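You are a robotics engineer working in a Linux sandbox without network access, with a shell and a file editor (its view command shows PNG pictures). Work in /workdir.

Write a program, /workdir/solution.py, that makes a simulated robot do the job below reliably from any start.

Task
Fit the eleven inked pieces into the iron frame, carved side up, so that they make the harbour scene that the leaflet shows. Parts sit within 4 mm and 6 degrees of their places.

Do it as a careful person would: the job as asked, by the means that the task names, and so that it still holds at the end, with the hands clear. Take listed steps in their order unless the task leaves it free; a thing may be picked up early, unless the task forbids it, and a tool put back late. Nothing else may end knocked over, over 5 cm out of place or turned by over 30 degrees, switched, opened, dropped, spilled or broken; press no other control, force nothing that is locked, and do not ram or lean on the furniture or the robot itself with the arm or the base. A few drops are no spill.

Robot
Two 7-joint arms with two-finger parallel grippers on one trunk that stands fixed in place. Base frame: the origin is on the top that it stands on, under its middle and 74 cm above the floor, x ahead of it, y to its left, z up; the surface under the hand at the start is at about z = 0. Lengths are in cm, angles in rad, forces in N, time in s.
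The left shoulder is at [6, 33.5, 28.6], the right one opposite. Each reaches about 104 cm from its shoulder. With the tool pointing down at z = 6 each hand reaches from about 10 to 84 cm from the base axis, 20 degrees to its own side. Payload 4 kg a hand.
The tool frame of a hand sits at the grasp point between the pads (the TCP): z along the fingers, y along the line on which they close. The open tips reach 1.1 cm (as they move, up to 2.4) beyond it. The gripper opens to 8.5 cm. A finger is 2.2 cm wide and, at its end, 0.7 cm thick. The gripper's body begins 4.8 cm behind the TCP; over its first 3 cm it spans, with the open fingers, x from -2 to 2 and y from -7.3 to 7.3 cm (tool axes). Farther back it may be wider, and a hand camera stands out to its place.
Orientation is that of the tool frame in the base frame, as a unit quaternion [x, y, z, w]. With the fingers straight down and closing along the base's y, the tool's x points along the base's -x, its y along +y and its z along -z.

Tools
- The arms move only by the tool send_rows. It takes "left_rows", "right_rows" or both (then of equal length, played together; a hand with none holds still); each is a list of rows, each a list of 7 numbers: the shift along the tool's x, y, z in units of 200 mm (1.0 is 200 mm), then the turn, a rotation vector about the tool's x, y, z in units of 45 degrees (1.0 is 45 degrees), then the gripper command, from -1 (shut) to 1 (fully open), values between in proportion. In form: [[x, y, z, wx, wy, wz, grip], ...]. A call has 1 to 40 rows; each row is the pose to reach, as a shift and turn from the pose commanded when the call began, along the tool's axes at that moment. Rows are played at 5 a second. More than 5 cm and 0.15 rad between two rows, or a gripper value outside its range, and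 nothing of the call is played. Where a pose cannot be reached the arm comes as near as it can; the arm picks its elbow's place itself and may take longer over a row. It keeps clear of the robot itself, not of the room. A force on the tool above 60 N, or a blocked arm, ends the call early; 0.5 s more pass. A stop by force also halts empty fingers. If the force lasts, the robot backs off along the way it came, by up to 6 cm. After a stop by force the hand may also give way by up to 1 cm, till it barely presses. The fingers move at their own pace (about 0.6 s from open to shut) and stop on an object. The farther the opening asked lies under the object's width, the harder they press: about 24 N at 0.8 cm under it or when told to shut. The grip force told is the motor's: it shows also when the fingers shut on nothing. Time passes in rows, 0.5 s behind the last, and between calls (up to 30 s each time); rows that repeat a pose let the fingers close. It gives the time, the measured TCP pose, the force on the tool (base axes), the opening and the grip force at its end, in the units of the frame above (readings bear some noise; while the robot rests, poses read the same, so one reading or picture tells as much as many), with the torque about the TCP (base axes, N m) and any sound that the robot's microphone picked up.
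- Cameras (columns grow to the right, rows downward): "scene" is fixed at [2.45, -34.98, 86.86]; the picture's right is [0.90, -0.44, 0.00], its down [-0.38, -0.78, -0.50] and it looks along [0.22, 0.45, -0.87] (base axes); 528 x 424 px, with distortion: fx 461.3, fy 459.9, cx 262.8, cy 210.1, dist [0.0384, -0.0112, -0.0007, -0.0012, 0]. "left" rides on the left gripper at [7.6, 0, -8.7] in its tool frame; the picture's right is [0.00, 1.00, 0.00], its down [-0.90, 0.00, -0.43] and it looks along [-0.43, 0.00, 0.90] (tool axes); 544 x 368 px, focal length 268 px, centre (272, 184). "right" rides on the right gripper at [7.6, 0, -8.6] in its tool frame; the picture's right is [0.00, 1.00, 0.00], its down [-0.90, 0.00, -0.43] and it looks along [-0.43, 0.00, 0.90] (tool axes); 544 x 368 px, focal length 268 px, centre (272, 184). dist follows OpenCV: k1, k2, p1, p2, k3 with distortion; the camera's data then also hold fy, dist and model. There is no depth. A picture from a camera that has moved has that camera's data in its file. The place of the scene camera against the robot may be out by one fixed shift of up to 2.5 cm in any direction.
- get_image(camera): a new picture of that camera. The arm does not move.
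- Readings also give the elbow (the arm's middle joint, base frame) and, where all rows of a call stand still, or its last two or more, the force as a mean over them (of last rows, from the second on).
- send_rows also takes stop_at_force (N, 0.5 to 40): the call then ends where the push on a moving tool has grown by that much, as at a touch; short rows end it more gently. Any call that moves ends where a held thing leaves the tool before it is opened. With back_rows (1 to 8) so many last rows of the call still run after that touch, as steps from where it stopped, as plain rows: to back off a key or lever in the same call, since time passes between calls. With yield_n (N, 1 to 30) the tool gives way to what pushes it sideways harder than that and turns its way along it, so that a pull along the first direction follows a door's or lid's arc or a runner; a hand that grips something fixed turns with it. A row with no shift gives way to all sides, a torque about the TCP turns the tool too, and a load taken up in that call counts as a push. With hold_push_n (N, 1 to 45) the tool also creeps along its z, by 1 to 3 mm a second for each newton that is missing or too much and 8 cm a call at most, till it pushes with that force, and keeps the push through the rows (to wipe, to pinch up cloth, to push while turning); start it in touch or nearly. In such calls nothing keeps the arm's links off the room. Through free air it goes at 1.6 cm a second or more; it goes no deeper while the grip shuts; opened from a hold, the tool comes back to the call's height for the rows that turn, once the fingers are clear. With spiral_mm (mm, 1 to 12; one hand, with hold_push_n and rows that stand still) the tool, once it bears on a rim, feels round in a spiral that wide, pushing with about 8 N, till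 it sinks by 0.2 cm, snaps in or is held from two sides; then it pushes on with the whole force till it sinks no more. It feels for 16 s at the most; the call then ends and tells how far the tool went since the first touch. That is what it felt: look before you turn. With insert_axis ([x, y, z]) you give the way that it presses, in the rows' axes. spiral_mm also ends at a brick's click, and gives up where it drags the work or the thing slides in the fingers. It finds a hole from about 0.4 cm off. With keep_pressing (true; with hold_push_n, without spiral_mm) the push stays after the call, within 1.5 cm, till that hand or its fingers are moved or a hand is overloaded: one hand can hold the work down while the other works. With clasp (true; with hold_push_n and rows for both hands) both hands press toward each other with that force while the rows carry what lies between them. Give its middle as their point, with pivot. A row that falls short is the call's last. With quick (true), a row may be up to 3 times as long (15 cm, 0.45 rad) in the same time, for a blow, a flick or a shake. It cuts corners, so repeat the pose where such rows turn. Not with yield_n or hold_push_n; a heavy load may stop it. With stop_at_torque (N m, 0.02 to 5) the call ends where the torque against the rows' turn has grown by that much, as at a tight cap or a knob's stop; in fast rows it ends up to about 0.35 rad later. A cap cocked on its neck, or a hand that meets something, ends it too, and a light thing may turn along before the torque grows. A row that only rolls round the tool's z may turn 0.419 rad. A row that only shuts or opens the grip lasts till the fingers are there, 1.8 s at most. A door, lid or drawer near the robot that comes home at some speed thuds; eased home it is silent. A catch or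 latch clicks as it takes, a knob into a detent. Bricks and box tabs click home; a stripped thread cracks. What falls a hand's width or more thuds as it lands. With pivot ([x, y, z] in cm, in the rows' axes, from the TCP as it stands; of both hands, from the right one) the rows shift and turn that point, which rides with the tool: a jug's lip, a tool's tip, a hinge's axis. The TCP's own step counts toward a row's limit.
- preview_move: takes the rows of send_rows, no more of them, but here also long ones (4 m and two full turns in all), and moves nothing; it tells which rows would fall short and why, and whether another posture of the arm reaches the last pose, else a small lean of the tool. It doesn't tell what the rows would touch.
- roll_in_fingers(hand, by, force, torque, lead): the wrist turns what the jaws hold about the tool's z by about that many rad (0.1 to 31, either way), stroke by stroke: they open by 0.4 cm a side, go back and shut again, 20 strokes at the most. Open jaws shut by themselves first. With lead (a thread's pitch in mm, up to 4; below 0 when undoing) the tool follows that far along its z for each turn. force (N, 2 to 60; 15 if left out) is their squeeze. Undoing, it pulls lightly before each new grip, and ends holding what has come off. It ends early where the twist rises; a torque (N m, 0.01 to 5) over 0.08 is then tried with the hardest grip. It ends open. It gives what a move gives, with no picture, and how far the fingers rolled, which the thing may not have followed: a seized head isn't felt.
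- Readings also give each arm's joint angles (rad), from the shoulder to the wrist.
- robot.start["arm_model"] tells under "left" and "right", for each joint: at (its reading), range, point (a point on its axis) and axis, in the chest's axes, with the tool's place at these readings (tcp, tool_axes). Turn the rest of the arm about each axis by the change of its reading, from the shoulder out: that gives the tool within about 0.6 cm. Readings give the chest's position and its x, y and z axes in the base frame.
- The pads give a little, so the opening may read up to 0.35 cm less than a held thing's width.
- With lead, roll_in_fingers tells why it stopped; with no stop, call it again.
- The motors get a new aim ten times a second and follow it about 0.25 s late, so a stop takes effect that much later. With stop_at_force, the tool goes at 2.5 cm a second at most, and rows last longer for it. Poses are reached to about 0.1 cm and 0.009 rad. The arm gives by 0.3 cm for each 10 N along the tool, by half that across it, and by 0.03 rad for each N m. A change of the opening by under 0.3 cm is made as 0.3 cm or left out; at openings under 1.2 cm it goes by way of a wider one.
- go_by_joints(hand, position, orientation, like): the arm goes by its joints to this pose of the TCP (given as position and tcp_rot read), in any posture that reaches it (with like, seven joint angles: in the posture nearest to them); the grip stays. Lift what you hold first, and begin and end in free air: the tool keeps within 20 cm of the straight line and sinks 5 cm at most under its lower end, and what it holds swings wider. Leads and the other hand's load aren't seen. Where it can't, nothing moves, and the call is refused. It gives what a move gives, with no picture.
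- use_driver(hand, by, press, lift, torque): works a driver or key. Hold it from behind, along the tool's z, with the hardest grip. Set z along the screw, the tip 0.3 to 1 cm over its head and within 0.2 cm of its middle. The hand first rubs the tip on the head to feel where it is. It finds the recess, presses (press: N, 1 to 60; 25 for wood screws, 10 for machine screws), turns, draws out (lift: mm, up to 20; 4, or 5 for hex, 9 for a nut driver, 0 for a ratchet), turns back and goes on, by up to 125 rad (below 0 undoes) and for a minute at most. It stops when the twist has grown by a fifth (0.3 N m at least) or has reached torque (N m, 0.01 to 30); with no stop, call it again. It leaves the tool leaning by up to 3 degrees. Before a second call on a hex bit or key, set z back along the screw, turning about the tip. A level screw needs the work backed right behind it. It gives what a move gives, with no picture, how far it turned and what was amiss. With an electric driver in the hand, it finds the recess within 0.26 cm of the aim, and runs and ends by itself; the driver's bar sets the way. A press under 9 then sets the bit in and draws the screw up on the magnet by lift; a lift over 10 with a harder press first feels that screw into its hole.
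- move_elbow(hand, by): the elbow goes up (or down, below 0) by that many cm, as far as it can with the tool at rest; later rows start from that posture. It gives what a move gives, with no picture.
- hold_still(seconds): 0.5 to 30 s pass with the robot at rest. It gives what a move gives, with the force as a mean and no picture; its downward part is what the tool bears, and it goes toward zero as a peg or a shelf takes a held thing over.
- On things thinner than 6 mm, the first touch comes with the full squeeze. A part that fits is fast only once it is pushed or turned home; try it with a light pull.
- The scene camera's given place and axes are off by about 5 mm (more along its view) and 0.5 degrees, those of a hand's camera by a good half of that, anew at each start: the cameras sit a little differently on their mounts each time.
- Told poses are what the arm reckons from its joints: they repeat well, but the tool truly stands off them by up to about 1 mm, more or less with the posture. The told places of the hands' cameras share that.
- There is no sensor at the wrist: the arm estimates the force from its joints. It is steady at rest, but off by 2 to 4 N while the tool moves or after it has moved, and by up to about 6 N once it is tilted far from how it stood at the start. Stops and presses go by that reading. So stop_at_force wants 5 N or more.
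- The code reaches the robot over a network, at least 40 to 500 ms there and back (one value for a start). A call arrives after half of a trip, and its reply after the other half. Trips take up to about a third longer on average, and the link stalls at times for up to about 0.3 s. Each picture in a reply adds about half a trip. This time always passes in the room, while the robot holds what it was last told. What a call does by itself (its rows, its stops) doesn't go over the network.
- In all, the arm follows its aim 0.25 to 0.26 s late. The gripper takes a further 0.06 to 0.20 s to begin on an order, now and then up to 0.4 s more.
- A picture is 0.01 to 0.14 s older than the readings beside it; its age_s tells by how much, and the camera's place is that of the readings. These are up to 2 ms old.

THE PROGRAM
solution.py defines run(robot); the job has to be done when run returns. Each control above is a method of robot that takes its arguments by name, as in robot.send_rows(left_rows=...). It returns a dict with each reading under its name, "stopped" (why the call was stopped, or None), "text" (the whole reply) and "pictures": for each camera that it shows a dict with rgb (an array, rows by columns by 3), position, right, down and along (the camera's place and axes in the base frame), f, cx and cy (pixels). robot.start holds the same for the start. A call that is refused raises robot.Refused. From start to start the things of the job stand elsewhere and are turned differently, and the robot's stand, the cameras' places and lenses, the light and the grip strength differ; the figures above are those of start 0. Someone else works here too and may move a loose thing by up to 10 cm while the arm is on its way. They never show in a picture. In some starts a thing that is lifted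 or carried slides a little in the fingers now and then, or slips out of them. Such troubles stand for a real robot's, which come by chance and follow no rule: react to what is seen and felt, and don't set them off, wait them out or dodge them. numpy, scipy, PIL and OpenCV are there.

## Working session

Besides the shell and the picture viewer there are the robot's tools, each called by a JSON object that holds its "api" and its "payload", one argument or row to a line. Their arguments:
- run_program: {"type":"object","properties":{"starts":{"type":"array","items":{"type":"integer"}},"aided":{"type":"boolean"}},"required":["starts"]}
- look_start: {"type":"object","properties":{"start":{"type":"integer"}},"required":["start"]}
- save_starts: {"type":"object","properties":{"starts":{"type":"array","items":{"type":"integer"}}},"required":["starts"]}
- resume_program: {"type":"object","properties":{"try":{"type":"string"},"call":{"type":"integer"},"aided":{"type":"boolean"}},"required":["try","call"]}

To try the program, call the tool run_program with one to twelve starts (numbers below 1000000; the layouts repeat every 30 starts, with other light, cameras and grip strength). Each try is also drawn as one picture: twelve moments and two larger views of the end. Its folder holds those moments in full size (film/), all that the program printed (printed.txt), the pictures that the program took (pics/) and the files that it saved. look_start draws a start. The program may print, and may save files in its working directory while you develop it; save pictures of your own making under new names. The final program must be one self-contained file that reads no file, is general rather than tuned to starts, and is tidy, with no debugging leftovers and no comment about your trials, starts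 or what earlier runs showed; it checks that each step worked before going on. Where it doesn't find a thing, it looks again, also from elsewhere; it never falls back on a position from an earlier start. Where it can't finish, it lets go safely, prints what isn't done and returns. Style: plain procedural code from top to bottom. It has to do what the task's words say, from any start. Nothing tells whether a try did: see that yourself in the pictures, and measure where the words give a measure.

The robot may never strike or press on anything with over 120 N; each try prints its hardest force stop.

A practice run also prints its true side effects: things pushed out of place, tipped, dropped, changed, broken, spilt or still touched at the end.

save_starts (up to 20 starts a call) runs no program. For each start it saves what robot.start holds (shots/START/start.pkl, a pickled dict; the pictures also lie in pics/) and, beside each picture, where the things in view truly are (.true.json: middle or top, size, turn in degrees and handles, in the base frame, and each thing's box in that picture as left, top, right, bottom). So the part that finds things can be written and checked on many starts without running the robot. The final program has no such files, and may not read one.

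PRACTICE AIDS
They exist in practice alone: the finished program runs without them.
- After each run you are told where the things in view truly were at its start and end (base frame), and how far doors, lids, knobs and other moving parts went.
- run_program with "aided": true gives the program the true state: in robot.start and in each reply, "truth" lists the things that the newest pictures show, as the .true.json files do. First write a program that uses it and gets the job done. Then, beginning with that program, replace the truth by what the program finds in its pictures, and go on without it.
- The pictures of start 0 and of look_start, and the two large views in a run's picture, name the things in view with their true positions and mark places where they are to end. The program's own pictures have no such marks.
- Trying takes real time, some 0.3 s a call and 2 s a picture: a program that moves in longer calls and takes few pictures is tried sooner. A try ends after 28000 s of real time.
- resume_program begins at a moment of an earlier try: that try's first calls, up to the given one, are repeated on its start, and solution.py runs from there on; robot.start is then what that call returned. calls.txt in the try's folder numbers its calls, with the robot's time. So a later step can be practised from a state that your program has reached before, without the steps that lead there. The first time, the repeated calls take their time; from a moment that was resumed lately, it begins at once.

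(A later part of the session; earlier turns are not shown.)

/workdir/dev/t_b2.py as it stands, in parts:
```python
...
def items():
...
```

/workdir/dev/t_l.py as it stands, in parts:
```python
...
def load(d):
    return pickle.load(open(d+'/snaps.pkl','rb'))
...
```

```bash
cd /workdir; ls; ls shots | head -40; python - <<'E'
import json,glob
for s in range(30):
    fs=glob.glob(f'shots/{s}/**/*scene.true.json',recursive=True)
    if not fs: print(s,'none'); continue
    d=json.load(open(fs[0]))
    things=d if isinstance(d,list) else d.get('things',d)
    if s==0: print(json.dumps(d)[:1500])
    for t in things:
        if isinstance(t,dict) and 'frame' in str(t.get('name','')): print(s,{k:v for k,v in t.items() if k!='box'})
E
```

```text
dev
pics
runs
shots
solution.py
start0
0
1
10
11
12
13
14
15
16
17
18
19
2
20
21
22
23
24
25
26
27
28
29
3
30
31
4
42
5
6
7
8
9
{"time_s": 0.0, "things": [{"name": "iron frame", "centre": [35.0, 9.0, 1.6], "size": [19.7, 15.5, 1.3], "yaw": -90.0, "tilt": 0, "foot_top_z": [0.9, 2.2], "box": [257, 137, 366, 236]}, {"name": "reed piece", "centre": [44.7, -7.4, 2.0], "size": [4.6, 4.1, 2.1], "yaw": -38.0, "tilt": 0, "foot_top_z": [0.9, 3.0], "box": [378, 213, 405, 238]}, {"name": "wave piece", "centre": [36.9, 45.0, 1.6], "size": [5.1, 4.1, 2.1], "yaw": -136.0, "tilt": 13, "foot_top_z": [0.0, 3.3], "box": [234, 61, 256, 81]}, {"name": "fish piece", "centre": [21.4, -22.2, 1.5], "size": [5.1, 4.1, 2.1], "yaw": -156.0, "tilt": 15, "foot_top_z": [-0.3, 3.3], "box": [313, 329, 346, 363]}, {"name": "pebble piece", "centre": [47.8, 16.3, 2.0], "size": [4.5, 4.1, 2.1], "yaw": 60.0, "tilt": 0, "foot_top_z": [0.9, 3.0], "box": [334, 126, 354, 148]}, {"name": "hill piece", "centre": [26.8, 32.9, 2.0], "size": [5.9, 4.1, 2.1], "yaw": 138.0, "tilt":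 0, "foot_top_z": [0.9, 3.0], "box": [214, 107, 244, 130]}, {"name": "boat piece", "centre": [44.9, -16.0, 2.0], "size": [6.7, 4.1, 2.1], "yaw": -113.0, "tilt": 0, "foot_top_z": [0.9, 3.0], "box": [402, 243, 432, 279]}, {"name": "tower piece", "centre": [37.1, 24.3, 2.0], "size": [5.9, 4.1, 2.1], "yaw": -12.0, "tilt": 0, "foot_top_z": [0.9, 3.0], "box": [270, 117, 301, 140]}, {"name": "cloud piece", "centre": [48.1, 1.1, 2.0], "size": [4.6, 4.1, 2.1], "yaw": 22.0, "tilt": 0, "foot_top_z": [0.9, 3.0], "box": [367, 175, 397, 203]}, {"name": "gull piece", "centre": [19.4, 22.
0 {'name': 'iron frame', 'centre': [35.0, 9.0, 1.6], 'size': [19.7, 15.5, 1.3], 'yaw': -90.0, 'tilt': 0, 'foot_top_z': [0.9, 2.2]}
1 {'name': 'iron frame', 'centre': [30.0, 14.0, 1.6], 'size': [19.7, 15.5, 1.3], 'yaw': -90.0, 'tilt': 0, 'foot_top_z': [0.9, 2.2]}
2 {'name': 'iron frame', 'centre': [35.0, -1.0, 1.6], 'size': [19.7, 15.5, 1.3], 'yaw': -90.0, 'tilt': 0, 'foot_top_z': [0.9, 2.2]}
3 {'name': 'iron frame', 'centre': [24.5, 15.7, 1.6], 'size': [19.7, 15.5, 1.3], 'yaw': 1.0, 'tilt': 0, 'foot_top_z': [0.9, 2.2]}
4 {'name': 'iron frame', 'centre': [35.0, -1.0, 1.6], 'size': [19.7, 15.5, 1.3], 'yaw': -90.0, 'tilt': 0, 'foot_top_z': [0.9, 2.2]}
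5 {'name': 'iron frame', 'centre': [29.6, 8.8, 1.6], 'size': [19.7, 15.5, 1.3], 'yaw': -90.0, 'tilt': 0, 'foot_top_z': [0.9, 2.2]}
6 {'name': 'iron frame', 'centre': [35.0, -1.0, 1.6], 'size': [19.7, 15.5, 1.3], 'yaw': -90.0, 'tilt': 0, 'foot_top_z': [0.9, 2.2]}
7 {'name': 'iron frame', 'centre': [26.9, 6.0, 1.6], 'size': [19.7, 15.5, 1.3], 'yaw': -4.0, 'tilt': 0, 'foot_top_z': [0.9, 2.2]}
8 {'name': 'iron frame', 'centre': [35.0, 9.0, 1.6], 'size': [19.7, 15.5, 1.3], 'yaw': -90.0, 'tilt': 0, 'foot_top_z': [0.9, 2.2]}
9 {'name': 'iron frame', 'centre': [32.5, -0.5, 1.6], 'size': [19.7, 15.5, 1.3], 'yaw': 163.0, 'tilt': 0, 'foot_top_z': [0.9, 2.2]}
10 {'name': 'iron frame', 'centre': [35.0, 9.0, 1.6], 'size': [19.7, 15.5, 1.3], 'yaw': -90.0, 'tilt': 0, 'foot_top_z': [0.9, 2.2]}
11 {'name': 'iron frame', 'centre': [26.2, 9.6, 1.6], 'size': [19.7, 15.5, 1.3], 'yaw': -89.0, 'tilt': 0, 'foot_top_z': [0.9, 2.2]}
12 {'name': 'iron frame', 'centre': [35.0, 14.0, 1.6], 'size': [19.7, 15.5, 1.3], 'yaw': -90.0, 'tilt': 0, 'foot_top_z': [0.9, 2.2]}
13 {'name': 'iron frame', 'centre': [25.0, -1.0, 1.6], 'size': [19.7, 15.5, 1.3], 'yaw': -90.0, 'tilt': 0, 'foot_top_z': [0.9, 2.2]}
14 {'name': 'iron frame', 'centre': [35.0, 4.0, 1.6], 'size': [19.7, 15.5, 1.3], 'yaw': -90.0, 'tilt': 0, 'foot_top_z': [0.9, 2.2]}
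15 {'name': 'iron frame', 'centre': [35.0, 4.0, 1.6], 'size': [19.7, 15.5, 1.3], 'yaw': -90.0, 'tilt': 0, 'foot_top_z': [0.9, 2.2]}
16 {'name': 'iron frame', 'centre': [30.9, 8.9, 1.6], 'size': [19.7, 15.5, 1.3], 'yaw': -27.0, 'tilt': 0, 'foot_top_z': [0.9, 2.2]}
17 {'name': 'iron frame', 'centre': [35.0, 9.0, 1.6], 'size': [19.7, 15.5, 1.3], 'yaw': -90.0, 'tilt': 0, 'foot_top_z': [0.9, 2.2]}
18 {'name': 'iron frame', 'centre': [35.0, 4.0, 1.6], 'size': [19.7, 15.5, 1.3], 'yaw': -90.0, 'tilt': 0, 'foot_top_z': [0.9, 2.2]}
19 {'name': 'iron frame', 'centre': [30.0, 9.0, 1.6], 'size': [19.7, 15.5, 1.3], 'yaw': -90.0, 'tilt': 0, 'foot_top_z': [0.9, 2.2]}
20 {'name': 'iron frame', 'centre': [30.0, 9.0, 1.6], 'size': [19.7, 15.5, 1.3], 'yaw': -90.0, 'tilt': 0, 'foot_top_z': [0.9, 2.2]}
21 {'name': 'iron frame', 'centre': [19.6, 7.9, 1.6], 'size': [19.7, 15.5, 1.3], 'yaw': -92.0, 'tilt': 0, 'foot_top_z': [0.9, 2.2]}
22 {'name': 'iron frame', 'centre': [35.0, 9.0, 1.6], 'size': [19.7, 15.5, 1.3], 'yaw': -90.0, 'tilt': 0, 'foot_top_z': [0.9, 2.2]}
23 {'name': 'iron frame', 'centre': [30.0, 9.0, 1.6], 'size': [19.7, 15.5, 1.3], 'yaw': -90.0, 'tilt': 0, 'foot_top_z': [0.9, 2.2]}
24 {'name': 'iron frame', 'centre': [30.0, 9.0, 1.6], 'size': [19.7, 15.5, 1.3], 'yaw': -90.0, 'tilt': 0, 'foot_top_z': [0.9, 2.2]}
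25 {'name': 'iron frame', 'centre': [19.3, -2.5, 1.6], 'size': [19.7, 15.5, 1.3], 'yaw': 95.0, 'tilt': 0, 'foot_top_z': [0.9, 2.2]}
26 {'name': 'iron frame', 'centre': [23.7, 5.6, 1.6], 'size': [19.7, 15.5, 1.3], 'yaw': -24.0, 'tilt': 0, 'foot_top_z': [0.9, 2.2]}
27 {'name': 'iron frame', 'centre': [35.0, 4.0, 1.6], 'size': [19.7, 15.5, 1.3], 'yaw': -90.0, 'tilt': 0, 'foot_top_z': [0.9, 2.2]}
28 {'name': 'iron frame', 'centre': [35.0, -6.0, 1.6], 'size': [19.7, 15.5, 1.3], 'yaw': -90.0, 'tilt': 0, 'foot_top_z': [0.9, 2.2]}
29 {'name': 'iron frame', 'centre': [32.5, 1.3, 1.6], 'size': [19.7, 15.5, 1.3], 'yaw': -2.0, 'tilt': 0, 'foot_top_z': [0.9, 2.2]}
```

```bash
cd /workdir; ls pics | head
```

```text
(no output)
```

{"api": "run_program", "payload": {
  "starts": [60,65,78,80,84,88,62,64,66,68,70,73]
}}

```text
start 60: the program ran to its end; ended at 516 s after 244 calls; force stops 0; side effects: none; picture: runs/022_start60/film.png
truly, at the start (base frame, cm): iron frame middle [35.0, 9.0, 1.6], turned -90.0 degrees; reed piece middle [44.7, -7.4, 2.0], turned -38.0 degrees; wave piece middle [36.9, 45.0, 1.6], turned -136.0 degrees; fish piece middle [21.4, -22.2, 1.5], turned -156.0 degrees; pebble piece middle [47.8, 16.3, 2.0], turned 60.0 degrees; hill piece middle [26.8, 32.9, 2.0], turned 138.0 degrees; boat piece middle [44.9, -16.0, 2.0], turned -113.0 degrees; tower piece middle [37.1, 24.3, 2.0], turned -12.0 degrees; cloud piece middle [48.1, 1.1, 2.0], turned 22.0 degrees; gull piece middle [19.4, 22.4, 1.1], turned -49.0 degrees; sun piece middle [23.9, -8.6, 2.0], turned -146.0 degrees; ray piece middle [39.0, 36.3, 2.0], turned 50.0 degrees; puzzle work board middle [37.5, 9.0, 0.5], turned -90.0 degrees; yellow t-shirt middle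 [47.2, -39.7, 3.5], its own corners (two of the hem, then the upper outer ends) [[39.5, -40.4, 0.5], [46.7, -39.5, 0.6], [52.3, -49.8, 0.5], [41.8, -32.2, 0.5]], the middle of its top edge [55.8, -42.1, 0.9], 21% lying open; washing tub middle [47.0, -41.0, 4.3], turned -90.0 degrees; puzzle block leaflet middle [63.7, 17.0, 13.3], turned -93.0 degrees
truly, at the end (base frame, cm): iron frame middle [35.0, 9.0, 1.6], turned -90.0 degrees; reed piece middle [30.9, 15.1, 2.4], turned -90.0 degrees; wave piece middle [30.9, 11.3, 2.4], turned -90.0 degrees; fish piece middle [30.8, 7.0, 2.4], turned -90.0 degrees; pebble piece middle [30.8, 2.9, 2.4], turned -91.0 degrees; hill piece middle [35.1, 14.5, 2.4], turned -90.0 degrees; boat piece middle [35.1, 9.1, 2.4], turned -90.0 degrees; tower piece middle [35.0, 3.7, 2.4], turned -90.0 degrees; cloud piece middle [39.2, 15.1, 2.4], turned -90.0 degrees; gull piece middle [39.2, 11.3, 2.4], turned -90.0 degrees; sun piece middle [39.2, 6.7, 2.4], turned -90.0 degrees; ray piece middle [39.2, 2.9, 2.4], turned -90.0 degrees; yellow t-shirt middle [47.2, -39.7, 3.5], its own corners (two of the hem, then the upper outer ends) [[39.5, -40.4, 0.5], [46.7, -39.5, 0.6], [52.3, -49.8, 0.5], [41.8, -32.2, 0.5]], the middle of its top edge [55.8, -42.1, 0.9], 21% lying open; washing tub middle [47.0, -41.0, 4.3], turned -90.0 degrees; puzzle work board middle [37.5, 9.0, 0.5], turned -90.0 degrees; puzzle block leaflet middle [63.7, 17.0, 13.3], turned -93.0 degrees
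All pieces are in place.

start 65: the program ran to its end; ended at 623 s after 263 calls; force stops 0; side effects: none; picture: runs/022_start65/film.png
truly, at the start (base frame, cm): iron frame middle [29.6, 8.8, 1.6], turned -90.0 degrees; reed piece middle [36.5, -9.0, 2.0], turned 157.0 degrees; wave piece middle [36.6, 45.5, 1.1], turned -103.0 degrees; fish piece middle [18.4, -19.8, 2.0], turned 37.0 degrees; pebble piece middle [43.4, 13.0, 2.0], turned 146.0 degrees; hill piece middle [22.7, 35.8, 2.0], turned 6.0 degrees; boat piece middle [43.8, -20.0, 2.0], turned 43.0 degrees; tower piece middle [31.2, 30.8, 2.0], turned 79.0 degrees; cloud piece middle [42.8, 1.6, 2.0], turned -157.0 degrees; gull piece middle [20.8, 26.8, 2.0], turned -8.0 degrees; sun piece middle [14.2, 3.6, 1.1], turned 43.0 degrees; ray piece middle [42.2, 35.9, 2.0], turned 86.0 degrees; puzzle block leaflet middle [58.5, 11.8, 13.3], turned -90.0 degrees; puzzle work board middle [32.1, 8.8, 0.5], turned -90.0 degrees; yellow t-shirt middle [42.3, -39.7, 3.5], its own corners (two of the hem, then the upper outer ends) [[34.5, -40.4, 0.5], [41.7, -39.4, 0.6], [47.3, -49.8, 0.5], [36.9, -32.1, 0.5]], the middle of its top edge [50.8, -42.1, 0.9], 21% lying open; washing tub middle [42.0, -41.0, 4.3], turned -90.0 degrees
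truly, at the end (base frame, cm): iron frame middle [29.6, 8.8, 1.6], turned -90.0 degrees; reed piece middle [25.4, 14.9, 2.4], turned -90.0 degrees; wave piece middle [25.4, 11.0, 2.4], turned -90.0 degrees; fish piece middle [25.4, 6.8, 2.4], turned -90.0 degrees; pebble piece middle [25.4, 2.8, 2.4], turned -91.0 degrees; hill piece middle [29.6, 14.2, 2.4], turned -90.0 degrees; boat piece middle [29.6, 8.8, 2.4], turned -90.0 degrees; tower piece middle [29.6, 3.4, 2.4], turned -91.0 degrees; cloud piece middle [33.8, 14.8, 2.4], turned -90.0 degrees; gull piece middle [33.8, 10.9, 2.4], turned -90.0 degrees; sun piece middle [33.8, 6.4, 2.4], turned -90.0 degrees; ray piece middle [33.8, 2.6, 2.4], turned -90.0 degrees; yellow t-shirt middle [42.3, -39.7, 3.5], its own corners (two of the hem, then the upper outer ends) [[34.5, -40.4, 0.5], [41.7, -39.4, 0.6], [47.3, -49.8, 0.5], [36.9, -32.1, 0.5]], the middle of its top edge [50.8, -42.1, 0.9], 21% lying open; washing tub middle [42.0, -41.0, 4.3], turned -90.0 degrees; puzzle work board middle [32.1, 8.8, 0.5], turned -90.0 degrees; puzzle block leaflet middle [58.5, 11.8, 13.3], turned -90.0 degrees
All pieces are in place.

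start 78: the program ran to its end; ended at 572 s after 261 calls; force stops 0; side effects: none; picture: runs/022_start78/film.png
truly, at the start (base frame, cm): iron frame middle [35.0, 4.0, 1.6], turned -90.0 degrees; reed piece middle [43.0, -14.0, 2.0], turned 108.0 degrees; wave piece middle [47.8, 35.3, 2.0], turned -76.0 degrees; fish piece middle [22.6, -30.5, 1.7], turned 148.0 degrees; pebble piece middle [37.5, 20.5, 2.0], turned -102.0 degrees; hill piece middle [24.1, 31.3, 2.0], turned 27.0 degrees; boat piece middle [44.4, -25.0, 2.0], turned -8.0 degrees; tower piece middle [47.0, 20.5, 2.0], turned -98.0 degrees; cloud piece middle [49.1, 2.5, 2.0], turned 56.0 degrees; gull piece middle [14.4, 19.5, 1.1], turned -120.0 degrees; ray piece middle [34.0, 37.7, 2.0], turned 7.0 degrees; puzzle block leaflet middle [64.3, 0.3, 13.3], turned -91.0 degrees; puzzle work board middle [37.5, 4.0, 0.5], turned -90.0 degrees; yellow t-shirt middle [47.3, -44.7, 3.5], its own corners (two of the hem, then the upper outer ends) [[39.5, -45.4, 0.5], [46.7, -44.4, 0.6], [52.4, -54.8, 0.5], [41.9, -37.1, 0.5]], the middle of its top edge [55.8, -47.1, 0.9], 21% lying open; washing tub middle [47.0, -46.0, 4.3], turned -90.0 degrees
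truly, at the end (base frame, cm): iron frame middle [35.0, 4.0, 1.6], turned -90.0 degrees; reed piece middle [30.9, 10.1, 2.4], turned -90.0 degrees; wave piece middle [30.7, 6.2, 2.4], turned -90.0 degrees; fish piece middle [30.8, 1.9, 2.4], turned -90.0 degrees; pebble piece middle [30.8, -2.1, 2.4], turned -90.0 degrees; hill piece middle [35.0, 9.3, 2.4], turned -90.0 degrees; boat piece middle [35.0, 4.0, 2.4], turned -90.0 degrees; tower piece middle [35.1, -1.4, 2.4], turned -90.0 degrees; cloud piece middle [39.2, 10.1, 2.4], turned -90.0 degrees; gull piece middle [39.2, 6.3, 2.4], turned -90.0 degrees; sun piece middle [39.2, 1.9, 2.4], turned -90.0 degrees; ray piece middle [39.2, -2.1, 2.4], turned -90.0 degrees; yellow t-shirt middle [47.3, -44.7, 3.5], its own corners (two of the hem, then the upper outer ends) [[39.5, -45.4, 0.5], [46.7, -44.4, 0.6], [52.4, -54.8, 0.5], [41.9, -37.1, 0.5]], the middle of its top edge [55.8, -47.1, 0.9], 21% lying open; washing tub middle [47.0, -46.0, 4.3], turned -90.0 degrees
All pieces are in place.

start 80: the program ran to its end; ended at 619 s after 260 calls; force stops 0; side effects: none; picture: runs/022_start80/film.png
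truly, at the start (base frame, cm): iron frame middle [30.0, 9.0, 1.6], turned -90.0 degrees; reed piece middle [32.5, -7.5, 2.0], turned -82.0 degrees; wave piece middle [46.5, 45.0, 1.5], turned -94.0 degrees; fish piece middle [10.9, -20.4, 1.1], turned -160.0 degrees; pebble piece middle [44.3, 12.6, 2.0], turned 29.0 degrees; hill piece middle [17.5, 36.1, 1.8], turned 132.0 degrees; boat piece middle [42.2, -18.8, 2.0], turned 149.0 degrees; tower piece middle [31.8, 26.8, 2.0], turned 160.0 degrees; cloud piece middle [44.0, -1.6, 2.0], turned 32.0 degrees; gull piece middle [12.5, 24.4, 1.1], turned -97.0 degrees; sun piece middle [13.9, 6.6, 1.1], turned 146.0 degrees; ray piece middle [45.1, 36.1, 2.0], turned -34.0 degrees; puzzle block leaflet middle [58.6, 9.0, 13.3], turned -89.0 degrees; yellow t-shirt middle [42.2, -39.7, 3.5], its own corners (two of the hem, then the upper outer ends) [[34.5, -40.4, 0.5], [41.7, -39.5, 0.6], [47.3, -49.8, 0.5], [36.8, -32.2, 0.5]], the middle of its top edge [50.8, -42.1, 0.9], 21% lying open; puzzle work board middle [32.5, 9.0, 0.5], turned -90.0 degrees; washing tub middle [42.0, -41.0, 4.3], turned -90.0 degrees
truly, at the end (base frame, cm): iron frame middle [30.0, 9.0, 1.6], turned -90.0 degrees; reed piece middle [25.8, 15.1, 2.4], turned -90.0 degrees; wave piece middle [25.8, 11.3, 2.4], turned -90.0 degrees; fish piece middle [25.8, 7.1, 2.4], turned -90.0 degrees; pebble piece middle [25.9, 3.1, 2.4], turned -90.0 degrees; hill piece middle [30.0, 14.5, 2.4], turned -90.0 degrees; boat piece middle [30.0, 9.1, 2.4], turned -90.0 degrees; tower piece middle [30.1, 3.8, 2.4], turned -90.0 degrees; cloud piece middle [34.2, 15.1, 2.4], turned -90.0 degrees; gull piece middle [34.3, 11.2, 2.4], turned -90.0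 degrees; sun piece middle [34.2, 6.8, 2.4], turned -90.0 degrees; ray piece middle [34.3, 2.9, 2.4], turned -90.0 degrees; yellow t-shirt middle [42.2, -39.7, 3.5], its own corners (two of the hem, then the upper outer ends) [[34.5, -40.4, 0.5], [41.7, -39.5, 0.6], [47.3, -49.8, 0.5], [36.8, -32.2, 0.5]], the middle of its top edge [50.8, -42.1, 0.9], 21% lying open; washing tub middle [42.0, -41.0, 4.3], turned -90.0 degrees; puzzle work board middle [32.5, 9.0, 0.5], turned -90.0 degrees
All pieces are in place.

start 84: the program ran to its end; ended at 725 s after 323 calls; force stops 0; side effects: none; picture: runs/022_start84/film.png
truly, at the start (base frame, cm): iron frame middle [30.0, 9.0, 1.6], turned -90.0 degrees; reed piece middle [30.6, -10.0, 2.0], turned -83.0 degrees; wave piece middle [46.7, 45.8, 1.1], turned -151.0 degrees; fish piece middle [17.4, -21.7, 1.7], turned 35.0 degrees; pebble piece middle [31.2, 24.1, 2.0], turned 123.0 degrees; hill piece middle [17.2, 33.5, 1.7], turned 34.0 degrees; boat piece middle [34.8, -19.6, 2.0], turned -148.0 degrees; tower piece middle [43.6, 27.9, 2.0], turned 95.0 degrees; cloud piece middle [42.7, 3.2, 2.0], turned -142.0 degrees; sun piece middle [9.5, 0.4, 1.1], turned 33.0 degrees; ray piece middle [29.5, 40.0, 2.0], turned 81.0 degrees; puzzle block leaflet middle [59.1, 7.3, 13.3], turned -90.0 degrees; yellow t-shirt middle [42.2, -39.7, 3.5], its own corners (two of the hem, then the upper outer ends) [[34.5, -40.4, 0.5], [41.7, -39.5, 0.6], [47.3, -49.8, 0.5], [36.8, -32.2, 0.5]], the middle of its top edge [50.8, -42.1, 0.9], 21% lying open; puzzle work board middle [32.5, 9.0, 0.5], turned -90.0 degrees; washing tub middle [42.0, -41.0, 4.3], turned -90.0 degrees
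truly, at the end (base frame, cm): iron frame middle [30.0, 9.0, 1.6], turned -90.0 degrees; reed piece middle [25.8, 15.1, 2.4], turned -90.0 degrees; wave piece middle [25.8, 11.3, 2.4], turned -90.0 degrees; fish piece middle [25.8, 7.0, 2.4], turned -90.0 degrees; pebble piece middle [25.8, 2.9, 2.4], turned -91.0 degrees; boat piece middle [30.0, 9.0, 2.4], turned -91.0 degrees; tower piece middle [30.0, 3.6, 2.4], turned -90.0 degrees; cloud piece middle [34.2, 15.0, 2.4], turned -90.0 degrees; sun piece middle [34.2, 6.9, 2.4], turned -90.0 degrees; ray piece middle [34.2, 3.1, 2.4], turned -90.0 degrees; yellow t-shirt middle [42.2, -39.7, 3.5], its own corners (two of the hem, then the upper outer ends) [[34.5, -40.4, 0.5], [41.7, -39.5, 0.6], [47.3, -49.8, 0.5], [36.8, -32.2, 0.5]], the middle of its top edge [50.8, -42.1, 0.9], 21% lying open; washing tub middle [42.0, -41.0, 4.3], turned -90.0 degrees; puzzle work board middle [32.5, 9.0, 0.5], turned -90.0 degrees
All pieces are in place.

start 88: the program ran to its end; ended at 566 s after 239 calls; force stops 0; side effects: none; picture: runs/022_start88/film.png
truly, at the start (base frame, cm): iron frame middle [35.0, -6.0, 1.6], turned -90.0 degrees; reed piece middle [48.6, -1.8, 2.0], turned -75.0 degrees; wave piece middle [44.2, 30.3, 1.5], turned -168.0 degrees; fish piece middle [29.7, -42.4, 1.1], turned -101.0 degrees; pebble piece middle [37.5, 10.5, 2.0], turned -102.0 degrees; hill piece middle [26.2, 13.9, 2.0], turned 79.0 degrees; boat piece middle [47.7, -31.3, 2.0], turned -40.0 degrees; tower piece middle [47.1, 16.4, 2.0], turned 165.0 degrees; cloud piece middle [39.5, -22.5, 2.0], turned 126.0 degrees; gull piece middle [17.2, 9.4, 1.1], turned 157.0 degrees; sun piece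 middle [26.3, -23.6, 2.0], turned 139.0 degrees; ray piece middle [37.5, 21.0, 2.0], turned -78.0 degrees; puzzle block leaflet middle [63.6, -6.3, 13.3], turned -92.0 degrees; yellow t-shirt middle [47.2, -54.7, 3.5], its own corners (two of the hem, then the upper outer ends) [[39.5, -55.4, 0.5], [46.7, -54.5, 0.6], [52.3, -64.8, 0.5], [41.8, -47.2, 0.5]], the middle of its top edge [55.8, -57.1, 0.9], 21% lying open; washing tub middle [47.0, -56.0, 4.3], turned -90.0 degrees; puzzle work board middle [37.5, -6.0, 0.5], turned -90.0 degrees
truly, at the end (base frame, cm): iron frame middle [35.0, -6.0, 1.6], turned -90.0 degrees; reed piece middle [30.8, 0.1, 2.4], turned -90.0 degrees; wave piece middle [30.8, -3.7, 2.4], turned -90.0 degrees; fish piece middle [30.9, -7.9, 2.4], turned -90.0 degrees; pebble piece middle [30.8, -11.9, 2.4], turned -90.0 degrees; hill piece middle [35.1, -0.5, 2.4], turned -90.0 degrees; boat piece middle [35.0, -5.9, 2.4], turned -90.0 degrees; tower piece middle [35.1, -11.2, 2.4], turned -90.0 degrees; cloud piece middle [39.2, 0.1, 2.4], turned -90.0 degrees; gull piece middle [39.3, -3.8, 2.4], turned -90.0 degrees; sun piece middle [39.3, -8.3, 2.4], turned -90.0 degrees; ray piece middle [39.3, -12.1, 2.4], turned -90.0 degrees; yellow t-shirt middle [47.2, -54.7, 3.5], its own corners (two of the hem, then the upper outer ends) [[39.5, -55.4, 0.5], [46.7, -54.5, 0.6], [52.3, -64.8, 0.5], [41.8, -47.2, 0.5]], the middle of its top edge [55.8, -57.1, 0.9], 21% lying open; washing tub middle [47.0, -56.0, 4.3], turned -90.0 degrees; puzzle work board middle [37.5, -6.0, 0.5], turned -90.0 degrees
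All pieces are in place.

start 62: the program ran to its end; ended at 545 s after 249 calls; force stops 0; side effects: none; picture: runs/022_start62/film.png
truly, at the start (base frame, cm): iron frame middle [35.0, -1.0, 1.6], turned -90.0 degrees; reed piece middle [37.5, -17.5, 2.0], turned -82.0 degrees; wave piece middle [33.7, 35.3, 1.5], turned 28.0 degrees; fish piece middle [27.0, -38.0, 1.4], turned 48.0 degrees; pebble piece middle [49.1, -6.3, 2.0], turned 155.0 degrees; hill piece middle [28.7, 23.5, 2.0], turned -28.0 degrees; boat piece middle [38.1, -25.9, 2.0], turned 149.0 degrees; tower piece middle [38.5, 19.5, 2.0], turned 37.0 degrees; cloud piece middle [46.2, -16.5, 2.0], turned -57.0 degrees; gull piece middle [27.8, 12.4, 2.0], turned -180.0 degrees; sun piece middle [22.3, -14.1, 1.7], turned -157.0 degrees; ray piece middle [47.5, 34.5, 1.7], turned 69.0 degrees; yellow t-shirt middle [47.3, -49.7, 3.5], its own corners (two of the hem, then the upper outer ends) [[39.5, -50.4, 0.5], [46.7, -49.4, 0.6], [52.4, -59.8, 0.5], [41.9, -42.1, 0.5]], the middle of its top edge [55.8, -52.1, 0.9], 21% lying open; washing tub middle [47.0, -51.0, 4.3], turned -90.0 degrees; puzzle block leaflet middle [63.8, -0.5, 13.3], turned -89.0 degrees; puzzle work board middle [37.5, -1.0, 0.5], turned -90.0 degrees
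truly, at the end (base frame, cm): iron frame middle [35.0, -1.0, 1.6], turned -90.0 degrees; reed piece middle [30.8, 5.0, 2.4], turned -90.0 degrees; wave piece middle [30.9, 1.2, 2.4], turned -90.0 degrees; fish piece middle [30.8, -3.0, 2.4], turned -90.0 degrees; pebble piece middle [30.8, -7.0, 2.4], turned -90.0 degrees; hill piece middle [35.0, 4.5, 2.4], turned -90.0 degrees; boat piece middle [35.0, -0.9, 2.4], turned -90.0 degrees; tower piece middle [35.0, -6.3, 2.4], turned -90.0 degrees; cloud piece middle [39.2, 5.0, 2.4], turned -90.0 degrees; gull piece middle [39.2, 1.1, 2.4], turned -90.0 degrees; sun piece middle [39.2, -3.3, 2.4], turned -90.0 degrees; ray piece middle [39.2, -7.1, 2.4], turned -90.0 degrees; yellow t-shirt middle [47.3, -49.7, 3.5], its own corners (two of the hem, then the upper outer ends) [[39.5, -50.4, 0.5], [46.7, -49.4, 0.6], [52.4, -59.8, 0.5], [41.9, -42.1, 0.5]], the middle of its top edge [55.8, -52.1, 0.9], 21% lying open; washing tub middle [47.0, -51.0, 4.3], turned -90.0 degrees; puzzle work board middle [37.5, -1.0, 0.5], turned -90.0 degrees
All pieces are in place.

start 64: the program ran to its end; ended at 640 s after 268 calls; force stops 0; side effects: none; picture: runs/022_start64/film.png
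truly, at the start (base frame, cm): iron frame middle [35.0, -1.0, 1.6], turned -90.0 degrees; reed piece middle [37.5, -17.5, 2.0], turned -82.0 degrees; wave piece middle [50.4, 29.3, 2.0], turned 67.0 degrees; fish piece middle [22.6, -34.1, 1.7], turned 174.0 degrees; pebble piece middle [36.3, 14.2, 2.0], turned -16.0 degrees; hill piece middle [28.0, 26.0, 2.0], turned 6.0 degrees; boat piece middle [48.0, -29.3, 2.0], turned 0.0 degrees; tower piece middle [48.3, -1.1, 2.0], turned 77.0 degrees; cloud piece middle [49.3, -11.2, 2.0], turned -43.0 degrees; gull piece middle [25.2, 15.2, 2.0], turned -123.0 degrees; sun piece middle [29.0, -23.6, 2.0], turned -153.0 degrees; ray piece middle [36.0, 36.2, 1.1], turned -155.0 degrees; puzzle block leaflet middle [63.8, -1.0, 13.3], turned -90.0 degrees; puzzle work board middle [37.5, -1.0, 0.5], turned -90.0 degrees; yellow t-shirt middle [47.3, -49.7, 3.5], its own corners (two of the hem, then the upper outer ends) [[39.5, -50.4, 0.5], [46.7, -49.4, 0.6], [52.4, -59.8, 0.5], [41.9, -42.1, 0.5]], the middle of its top edge [55.8, -52.1, 0.9], 21% lying open; washing tub middle [47.0, -51.0, 4.3], turned -90.0 degrees
truly, at the end (base frame, cm): iron frame middle [35.0, -1.0, 1.6], turned -90.0 degrees; reed piece middle [30.9, 5.1, 2.4], turned -90.0 degrees; wave piece middle [30.8, 1.3, 2.4], turned -89.0 degrees; fish piece middle [30.8, -3.0, 2.4], turned -89.0 degrees; hill piece middle [35.1, 4.5, 2.4], turned -90.0 degrees; boat piece middle [35.1, -0.9, 2.4], turned -90.0 degrees; tower piece middle [35.0, -6.2, 2.4], turned -90.0 degrees; cloud piece middle [39.2, 5.0, 2.4], turned -90.0 degrees; gull piece middle [39.3, 1.1, 2.4], turned -90.0 degrees; sun piece middle [39.2, -3.3, 2.4], turned -90.0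 degrees; ray piece middle [39.2, -7.1, 2.4], turned -91.0 degrees; yellow t-shirt middle [47.3, -49.7, 3.5], its own corners (two of the hem, then the upper outer ends) [[39.5, -50.4, 0.5], [46.7, -49.4, 0.6], [52.4, -59.8, 0.5], [41.9, -42.1, 0.5]], the middle of its top edge [55.8, -52.1, 0.9], 21% lying open; washing tub middle [47.0, -51.0, 4.3], turned -90.0 degrees; puzzle work board middle [37.5, -1.0, 0.5], turned -90.0 degrees
All pieces are in place.

start 66: the program ran to its end; ended at 581 s after 244 calls; force stops 0; side effects: none; picture: runs/022_start66/film.png
truly, at the start (base frame, cm): iron frame middle [35.0, -1.0, 1.6], turned -90.0 degrees; reed piece middle [37.5, -17.5, 2.0], turned -82.0 degrees; wave piece middle [48.9, 28.1, 2.0], turned 177.0 degrees; fish piece middle [24.0, -33.9, 2.0], turned -127.0 degrees; pebble piece middle [48.6, 19.8, 2.0], turned 169.0 degrees; hill piece middle [22.8, 25.9, 1.8], turned -14.0 degrees; boat piece middle [44.7, -27.2, 2.0], turned -28.0 degrees; tower piece middle [48.0, 3.2, 2.0], turned -111.0 degrees; cloud piece middle [48.8, -11.1, 2.0], turned 37.0 degrees; gull piece middle [14.0, 11.9, 1.1], turned -152.0 degrees; sun piece middle [19.5, 2.1, 1.1], turned 55.0 degrees; ray piece middle [36.2, 29.6, 2.0], turned -49.0 degrees; puzzle block leaflet middle [64.3, 3.7, 13.3], turned -92.0 degrees; yellow t-shirt middle [47.3, -49.7, 3.5], its own corners (two of the hem, then the upper outer ends) [[39.5, -50.4, 0.5], [46.7, -49.4, 0.6], [52.4, -59.8, 0.5], [41.9, -42.1, 0.5]], the middle of its top edge [55.8, -52.1, 0.9], 21% lying open; washing tub middle [47.0, -51.0, 4.3], turned -90.0 degrees; puzzle work board middle [37.5, -1.0, 0.5], turned -90.0 degrees
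truly, at the end (base frame, cm): iron frame middle [35.0, -1.0, 1.6], turned -90.0 degrees; reed piece middle [30.8, 5.1, 2.4], turned -90.0 degrees; wave piece middle [30.8, 1.3, 2.4], turned -90.0 degrees; fish piece middle [30.8, -2.9, 2.4], turned -90.0 degrees; pebble piece middle [30.9, -7.0, 2.4], turned -90.0 degrees; hill piece middle [35.0, 4.4, 2.4], turned -90.0 degrees; boat piece middle [35.0, -1.1, 2.4], turned -90.0 degrees; tower piece middle [35.1, -6.4, 2.4], turned -90.0 degrees; cloud piece middle [39.2, 5.1, 2.4], turned -90.0 degrees; gull piece middle [39.2, 1.2, 2.4], turned -90.0 degrees; sun piece middle [39.2, -3.3, 2.4], turned -90.0 degrees; ray piece middle [39.3, -7.1, 2.4], turned -90.0 degrees; yellow t-shirt middle [47.3, -49.7, 3.5], its own corners (two of the hem, then the upper outer ends) [[39.5, -50.4, 0.5], [46.7, -49.4, 0.6], [52.4, -59.8, 0.5], [41.9, -42.1, 0.5]], the middle of its top edge [55.8, -52.1, 0.9], 21% lying open; washing tub middle [47.0, -51.0, 4.3], turned -90.0 degrees; puzzle work board middle [37.5, -1.0, 0.5], turned -90.0 degrees
All pieces are in place.

start 68: the program ran to its end; ended at 501 s after 230 calls; force stops 0; side effects: none; picture: runs/022_start68/film.png
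truly, at the start (base frame, cm): iron frame middle [35.0, 9.0, 1.6], turned -90.0 degrees; reed piece middle [48.9, 9.2, 2.0], turned -12.0 degrees; wave piece middle [46.9, 43.8, 1.7], turned 84.0 degrees; fish piece middle [18.3, -18.4, 1.1], turned -118.0 degrees; pebble piece middle [40.8, 24.3, 2.0], turned -57.0 degrees; hill piece middle [25.6, 32.4, 2.0], turned -111.0 degrees; boat piece middle [42.1, -21.6, 2.0], turned -32.0 degrees; tower piece middle [49.5, 18.3, 2.0], turned -178.0 degrees; cloud piece middle [46.6, -12.5, 2.0], turned -27.0 degrees; gull piece middle [16.1, 24.2, 1.1], turned 26.0 degrees; sun piece middle [17.9, 0.8, 1.1], turned 32.0 degrees; ray piece middle [37.5, 36.0, 2.0], turned -78.0 degrees; puzzle work board middle [37.5, 9.0, 0.5], turned -90.0 degrees; puzzle block leaflet middle [64.0, 9.1, 13.3], turned -89.0 degrees; yellow t-shirt middle [47.3, -39.7, 3.5], its own corners (two of the hem, then the upper outer ends) [[39.5, -40.4, 0.5], [46.7, -39.4, 0.6], [52.3, -49.8, 0.5], [41.9, -32.1, 0.5]], the middle of its top edge [55.8, -42.1, 0.9], 21% lying open; washing tub middle [47.0, -41.0, 4.3], turned -90.0 degrees
truly, at the end (base frame, cm): iron frame middle [35.0, 9.0, 1.6], turned -90.0 degrees; reed piece middle [30.8, 15.0, 2.4], turned -90.0 degrees; wave piece middle [30.7, 11.1, 2.4], turned -90.0 degrees; fish piece middle [30.8, 6.9, 2.4], turned -90.0 degrees; pebble piece middle [30.8, 2.9, 2.4], turned -90.0 degrees; hill piece middle [35.0, 14.5, 2.4], turned -90.0 degrees; boat piece middle [35.0, 9.0, 2.4], turned -90.0 degrees; tower piece middle [35.0, 3.6, 2.4], turned -90.0 degrees; cloud piece middle [39.2, 15.1, 2.4], turned -91.0 degrees; gull piece middle [39.2, 11.1, 2.4], turned -90.0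 degrees; sun piece middle [39.2, 6.8, 2.4], turned -90.0 degrees; ray piece middle [39.2, 2.9, 2.4], turned -90.0 degrees; yellow t-shirt middle [47.3, -39.7, 3.5], its own corners (two of the hem, then the upper outer ends) [[39.5, -40.4, 0.5], [46.7, -39.4, 0.6], [52.3, -49.8, 0.5], [41.9, -32.1, 0.5]], the middle of its top edge [55.8, -42.1, 0.9], 21% lying open; washing tub middle [47.0, -41.0, 4.3], turned -90.0 degrees; puzzle work board middle [37.5, 9.0, 0.5], turned -90.0 degrees
All pieces are in place.

start 70: the program ran to its end; ended at 561 s after 252 calls; force stops 0; side effects: none; picture: runs/022_start70/film.png
truly, at the start (base frame, cm): iron frame middle [35.0, 9.0, 1.6], turned -90.0 degrees; reed piece middle [37.5, -7.5, 2.0], turned -82.0 degrees; wave piece middle [50.0, 35.9, 2.0], turned -89.0 degrees; fish piece middle [24.5, -17.1, 2.0], turned 161.0 degrees; pebble piece middle [37.8, 24.3, 2.0], turned -1.0 degrees; hill piece middle [28.0, 36.0, 2.0], turned 6.0 degrees; boat piece middle [43.5, -23.5, 2.0], turned 3.0 degrees; tower piece middle [47.0, 25.5, 2.0], turned -98.0 degrees; cloud piece middle [48.0, -0.4, 2.0], turned 36.0 degrees; gull piece middle [24.8, 26.4, 2.0], turned 177.0 degrees; sun piece middle [15.1, -3.4, 1.1], turned 41.0 degrees; ray piece middle [50.7, 45.4, 1.1], turned 64.0 degrees; puzzle work board middle [37.5, 9.0, 0.5], turned -90.0 degrees; puzzle block leaflet middle [64.6, 5.8, 13.3], turned -91.0 degrees; yellow t-shirt middle [47.2, -39.7, 3.5], its own corners (two of the hem, then the upper outer ends) [[39.5, -40.4, 0.5], [46.7, -39.5, 0.6], [52.3, -49.8, 0.5], [41.8, -32.2, 0.5]], the middle of its top edge [55.8, -42.1, 0.9], 21% lying open; brown carton left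 bottom flap middle [50.8, -29.0, 71.8], turned to 0.0 degrees (shut 90.0, open 0.0)
truly, at the end (base frame, cm): iron frame middle [35.0, 9.0, 1.6], turned -90.0 degrees; reed piece middle [30.9, 14.9, 2.4], turned -90.0 degrees; wave piece middle [30.8, 11.1, 2.4], turned -90.0 degrees; fish piece middle [30.9, 6.9, 2.4], turned -90.0 degrees; pebble piece middle [30.8, 2.9, 2.4], turned -91.0 degrees; hill piece middle [35.0, 14.4, 2.4], turned -90.0 degrees; boat piece middle [35.1, 9.0, 2.4], turned -90.0 degrees; tower piece middle [35.1, 3.6, 2.4], turned -90.0 degrees; cloud piece middle [39.3, 15.1, 2.4], turned -90.0 degrees; gull piece middle [39.2, 11.2, 2.4], turned -90.0 degrees; sun piece middle [39.2, 6.7, 2.4], turned -90.0 degrees; ray piece middle [39.2, 2.9, 2.4], turned -90.0 degrees; yellow t-shirt middle [47.2, -39.7, 3.5], its own corners (two of the hem, then the upper outer ends) [[39.5, -40.4, 0.5], [46.7, -39.5, 0.6], [52.3, -49.8, 0.5], [41.8, -32.2, 0.5]], the middle of its top edge [55.8, -42.1, 0.9], 21% lying open; washing tub middle [47.0, -41.0, 4.3], turned -90.0 degrees; puzzle work board middle [37.5, 9.0, 0.5], turned -90.0 degrees
truly, parts that move: brown carton left bottom flap turns from 90 (shut) to 0 (open) degrees: 0 at the start, 0 to 0 on the way, 0 at the end
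All pieces are in place.

start 73: the program ran to its end; ended at 1061 s after 445 calls; force stops 0; side effects: none; picture: runs/022_start73/film.png
truly, at the start (base frame, cm): iron frame middle [25.0, -1.0, 1.6], turned -90.0 degrees; reed piece middle [27.5, -17.5, 2.0], turned -82.0 degrees; wave piece middle [41.2, 33.8, 1.8], turned 11.0 degrees; fish piece middle [14.8, -27.3, 2.0], turned 143.0 degrees; pebble piece middle [39.0, 6.4, 2.0], turned -48.0 degrees; hill piece middle [16.1, 24.6, 2.0], turned 131.0 degrees; boat piece middle [39.2, -30.3, 2.0], turned -81.0 degrees; tower piece middle [37.0, 15.5, 2.0], turned -98.0 degrees; cloud piece middle [37.0, -17.5, 2.0], turned -6.0 degrees; gull piece middle [6.7, 17.4, 1.1], turned -89.0 degrees; sun piece middle [10.3, 3.5, 1.1], turned -85.0 degrees; ray piece middle [27.2, 29.8, 2.0], turned 43.0 degrees; puzzle block leaflet middle [53.8, -1.0, 13.3], turned -90.0 degrees; yellow t-shirt middle [37.3, -49.7, 3.5], its own corners (two of the hem, then the upper outer ends) [[29.5, -50.4, 0.5], [36.7, -49.4, 0.6], [42.4, -59.8, 0.5], [31.9, -42.1, 0.5]], the middle of its top edge [45.8, -52.1, 0.9], 21% lying open; washing tub middle [37.0, -51.0, 4.3], turned -90.0 degrees; puzzle work board middle [27.5, -1.0, 0.5], turned -90.0 degrees
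truly, at the end (base frame, cm): iron frame middle [25.0, -1.0, 1.6], turned -90.0 degrees; reed piece middle [20.9, 5.1, 2.4], turned -90.0 degrees; wave piece middle [20.8, 1.3, 2.4], turned -90.0 degrees; fish piece middle [20.8, -2.9, 2.4], turned -90.0 degrees; pebble piece middle [20.9, -7.0, 2.4], turned -90.0 degrees; hill piece middle [25.1, 4.5, 2.4], turned -90.0 degrees; boat piece middle [25.0, -0.9, 2.4], turned -90.0 degrees; tower piece middle [25.1, -6.3, 2.4], turned -89.0 degrees; cloud piece middle [29.2, 5.1, 2.4], turned -90.0 degrees; gull piece middle [29.3, 1.3, 2.4], turned -90.0 degrees; sun piece middle [29.2, -3.1, 2.4], turned -90.0 degrees; ray piece middle [29.2, -7.1, 2.4], turned -90.0 degrees; yellow t-shirt middle [37.3, -49.7, 3.5], its own corners (two of the hem, then the upper outer ends) [[29.5, -50.4, 0.5], [36.7, -49.4, 0.6], [42.4, -59.8, 0.5], [31.9, -42.1, 0.5]], the middle of its top edge [45.8, -52.1, 0.9], 21% lying open; washing tub middle [37.0, -51.0, 4.3], turned -90.0 degrees; puzzle work board middle [27.5, -1.0, 0.5], turned -90.0 degrees
All pieces are in place.
```

```bash
cd /workdir; cp solution.py dev/sol_022_final.py; ls runs/022_start84 runs/022_start84/film; ls runs/022_start84/pics | tail -6; ls runs/022_start64/pics | tail -6; head -30 runs/022_start84/calls.txt | cut -c1-220; cat runs/022_start84/printed.txt
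```

```text
runs/022_start84:
calls.txt
film
film.png
pics
printed.txt
solution.py

runs/022_start84/film:
00_0s.png
01_43s.png
02_73s.png
03_116s.png
04_155s.png
05_225s.png
06_266s.png
07_343s.png
08_403s.png
09_509s.png
10_602s.png
11_725s.png
350_right.json
350_right.png
356_right.json
356_right.png
359_right.json
359_right.png
295_right.json
295_right.png
300_right.json
300_right.png
303_right.json
303_right.png
1 3.0 s go_by_joints
2 8.8 s go_by_joints
3 8.9 s get_image
4 10.9 s go_by_joints
5 11.1 s get_image
6 13.5 s go_by_joints
7 13.6 s get_image
8 16.4 s go_by_joints
9 16.5 s get_image
10 20.3 s go_by_joints
11 20.4 s get_image
12 22.3 s go_by_joints
13 22.4 s get_image
14 24.6 s go_by_joints
15 24.8 s get_image
16 27.1 s go_by_joints
17 27.3 s get_image
18 43.3 s go_by_joints
19 43.4 s get_image
20 49.8 s go_by_joints
21 50.0 s get_image
22 56.3 s go_by_joints
23 56.5 s get_image
24 72.9 s go_by_joints
25 73.1 s get_image
26 90.5 s go_by_joints
27 90.6 s get_image
28 100.7 s go_by_joints
29 100.8 s get_image
30 105.4 s go_by_joints
All pieces are in place.
```

View /workdir/runs/022_start84/film.png

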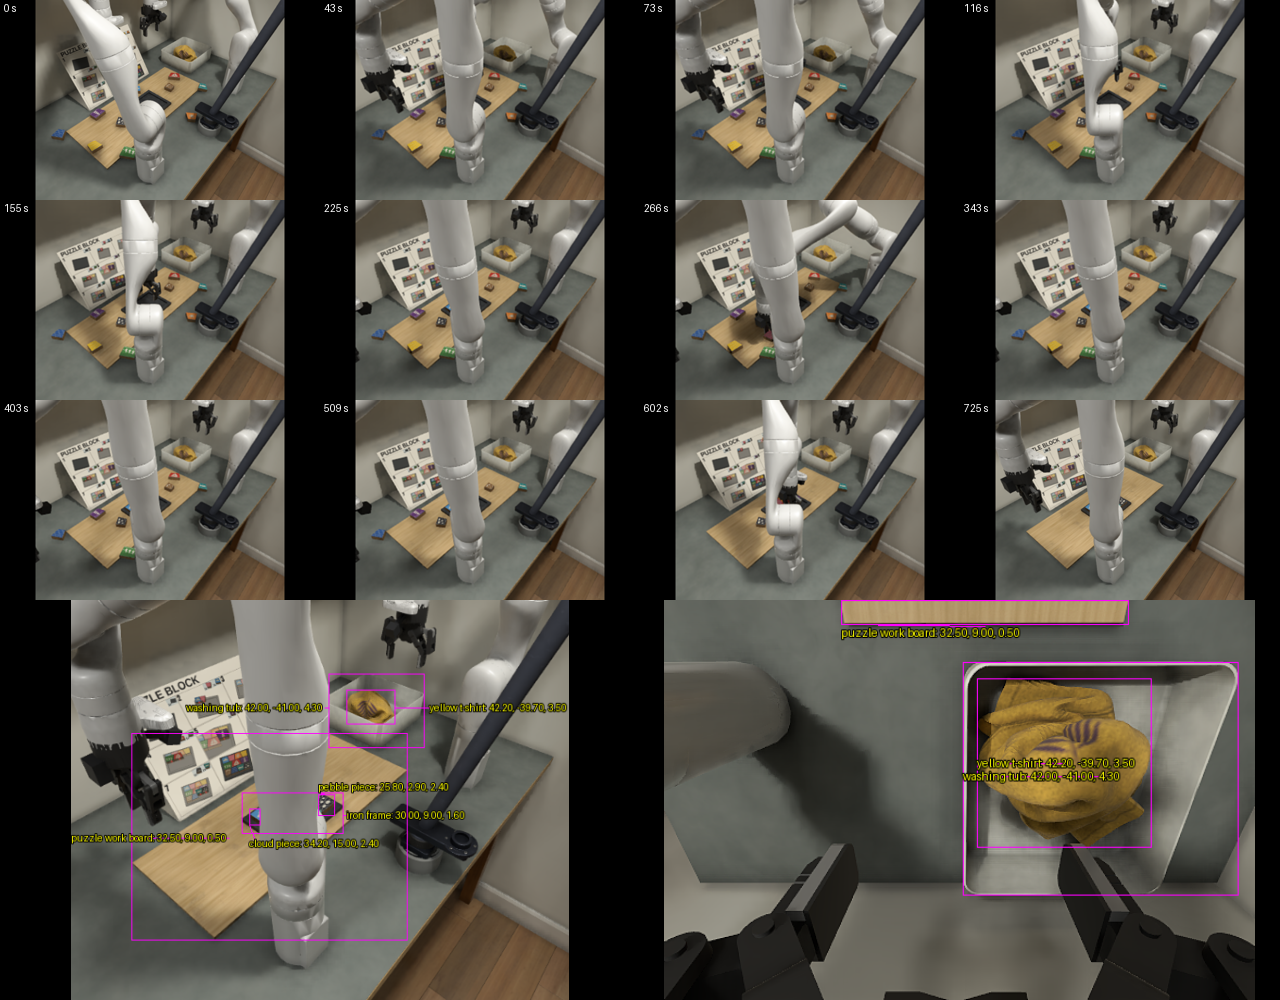

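```bash
cd /workdir; python - <<'E'
import glob,cv2,numpy as np,os
ims=[]
for s in [60,62,64,65,66,68,70,73,78,80,84,88]:
    f=sorted(glob.glob(f'runs/022_start{s}/pics/*_right.png'),key=lambda p:int(os.path.basename(p).split('_')[0]))[-1]
    im=cv2.imread(f); cv2.putText(im,str(s),(8,28),0,1,(0,255,255),2); ims.append(im[:300,60:484] if False else im)
m=np.vstack([np.hstack(ims[i:i+3]) for i in range(0,12,3)])
cv2.imwrite('dev/end022.png',m); print(m.shape)
E
for s in 60 62 64 65 66 68 70 73 78 80 84 88; do echo "== $s: $(awk '{print $4}' runs/022_start$s/calls.txt | sort | uniq -c | tr '\n' ' ')"; awk 'NF>4' runs/022_start$s/calls.txt | cut -c1-200 | head -8; done
```

```text
(1472, 1632, 3)
== 60:      68 get_image      54 go_by_joints      12 preview_move     110 send_rows 
== 62:      69 get_image      50 go_by_joints      13 preview_move     117 send_rows 
== 64:      75 get_image      56 go_by_joints       1 move_elbow      14 preview_move     122 send_rows 
== 65:      75 get_image      55 go_by_joints      14 preview_move     119 send_rows 
== 66:      69 get_image      52 go_by_joints      12 preview_move     111 send_rows 
== 68:      64 get_image      53 go_by_joints      11 preview_move     102 send_rows 
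== 70:      71 get_image      54 go_by_joints      13 preview_move     114 send_rows 
== 73:     125 get_image      93 go_by_joints      21 preview_move     201 send_rows 
== 78:      73 get_image      56 go_by_joints      13 preview_move     119 send_rows 
== 80:      72 get_image      52 go_by_joints      13 preview_move     123 send_rows 
== 84:      85 get_image      64 go_by_joints      16 preview_move     155 send_rows 
== 88:      67 get_image      55 go_by_joints      12 preview_move     105 send_rows 
```

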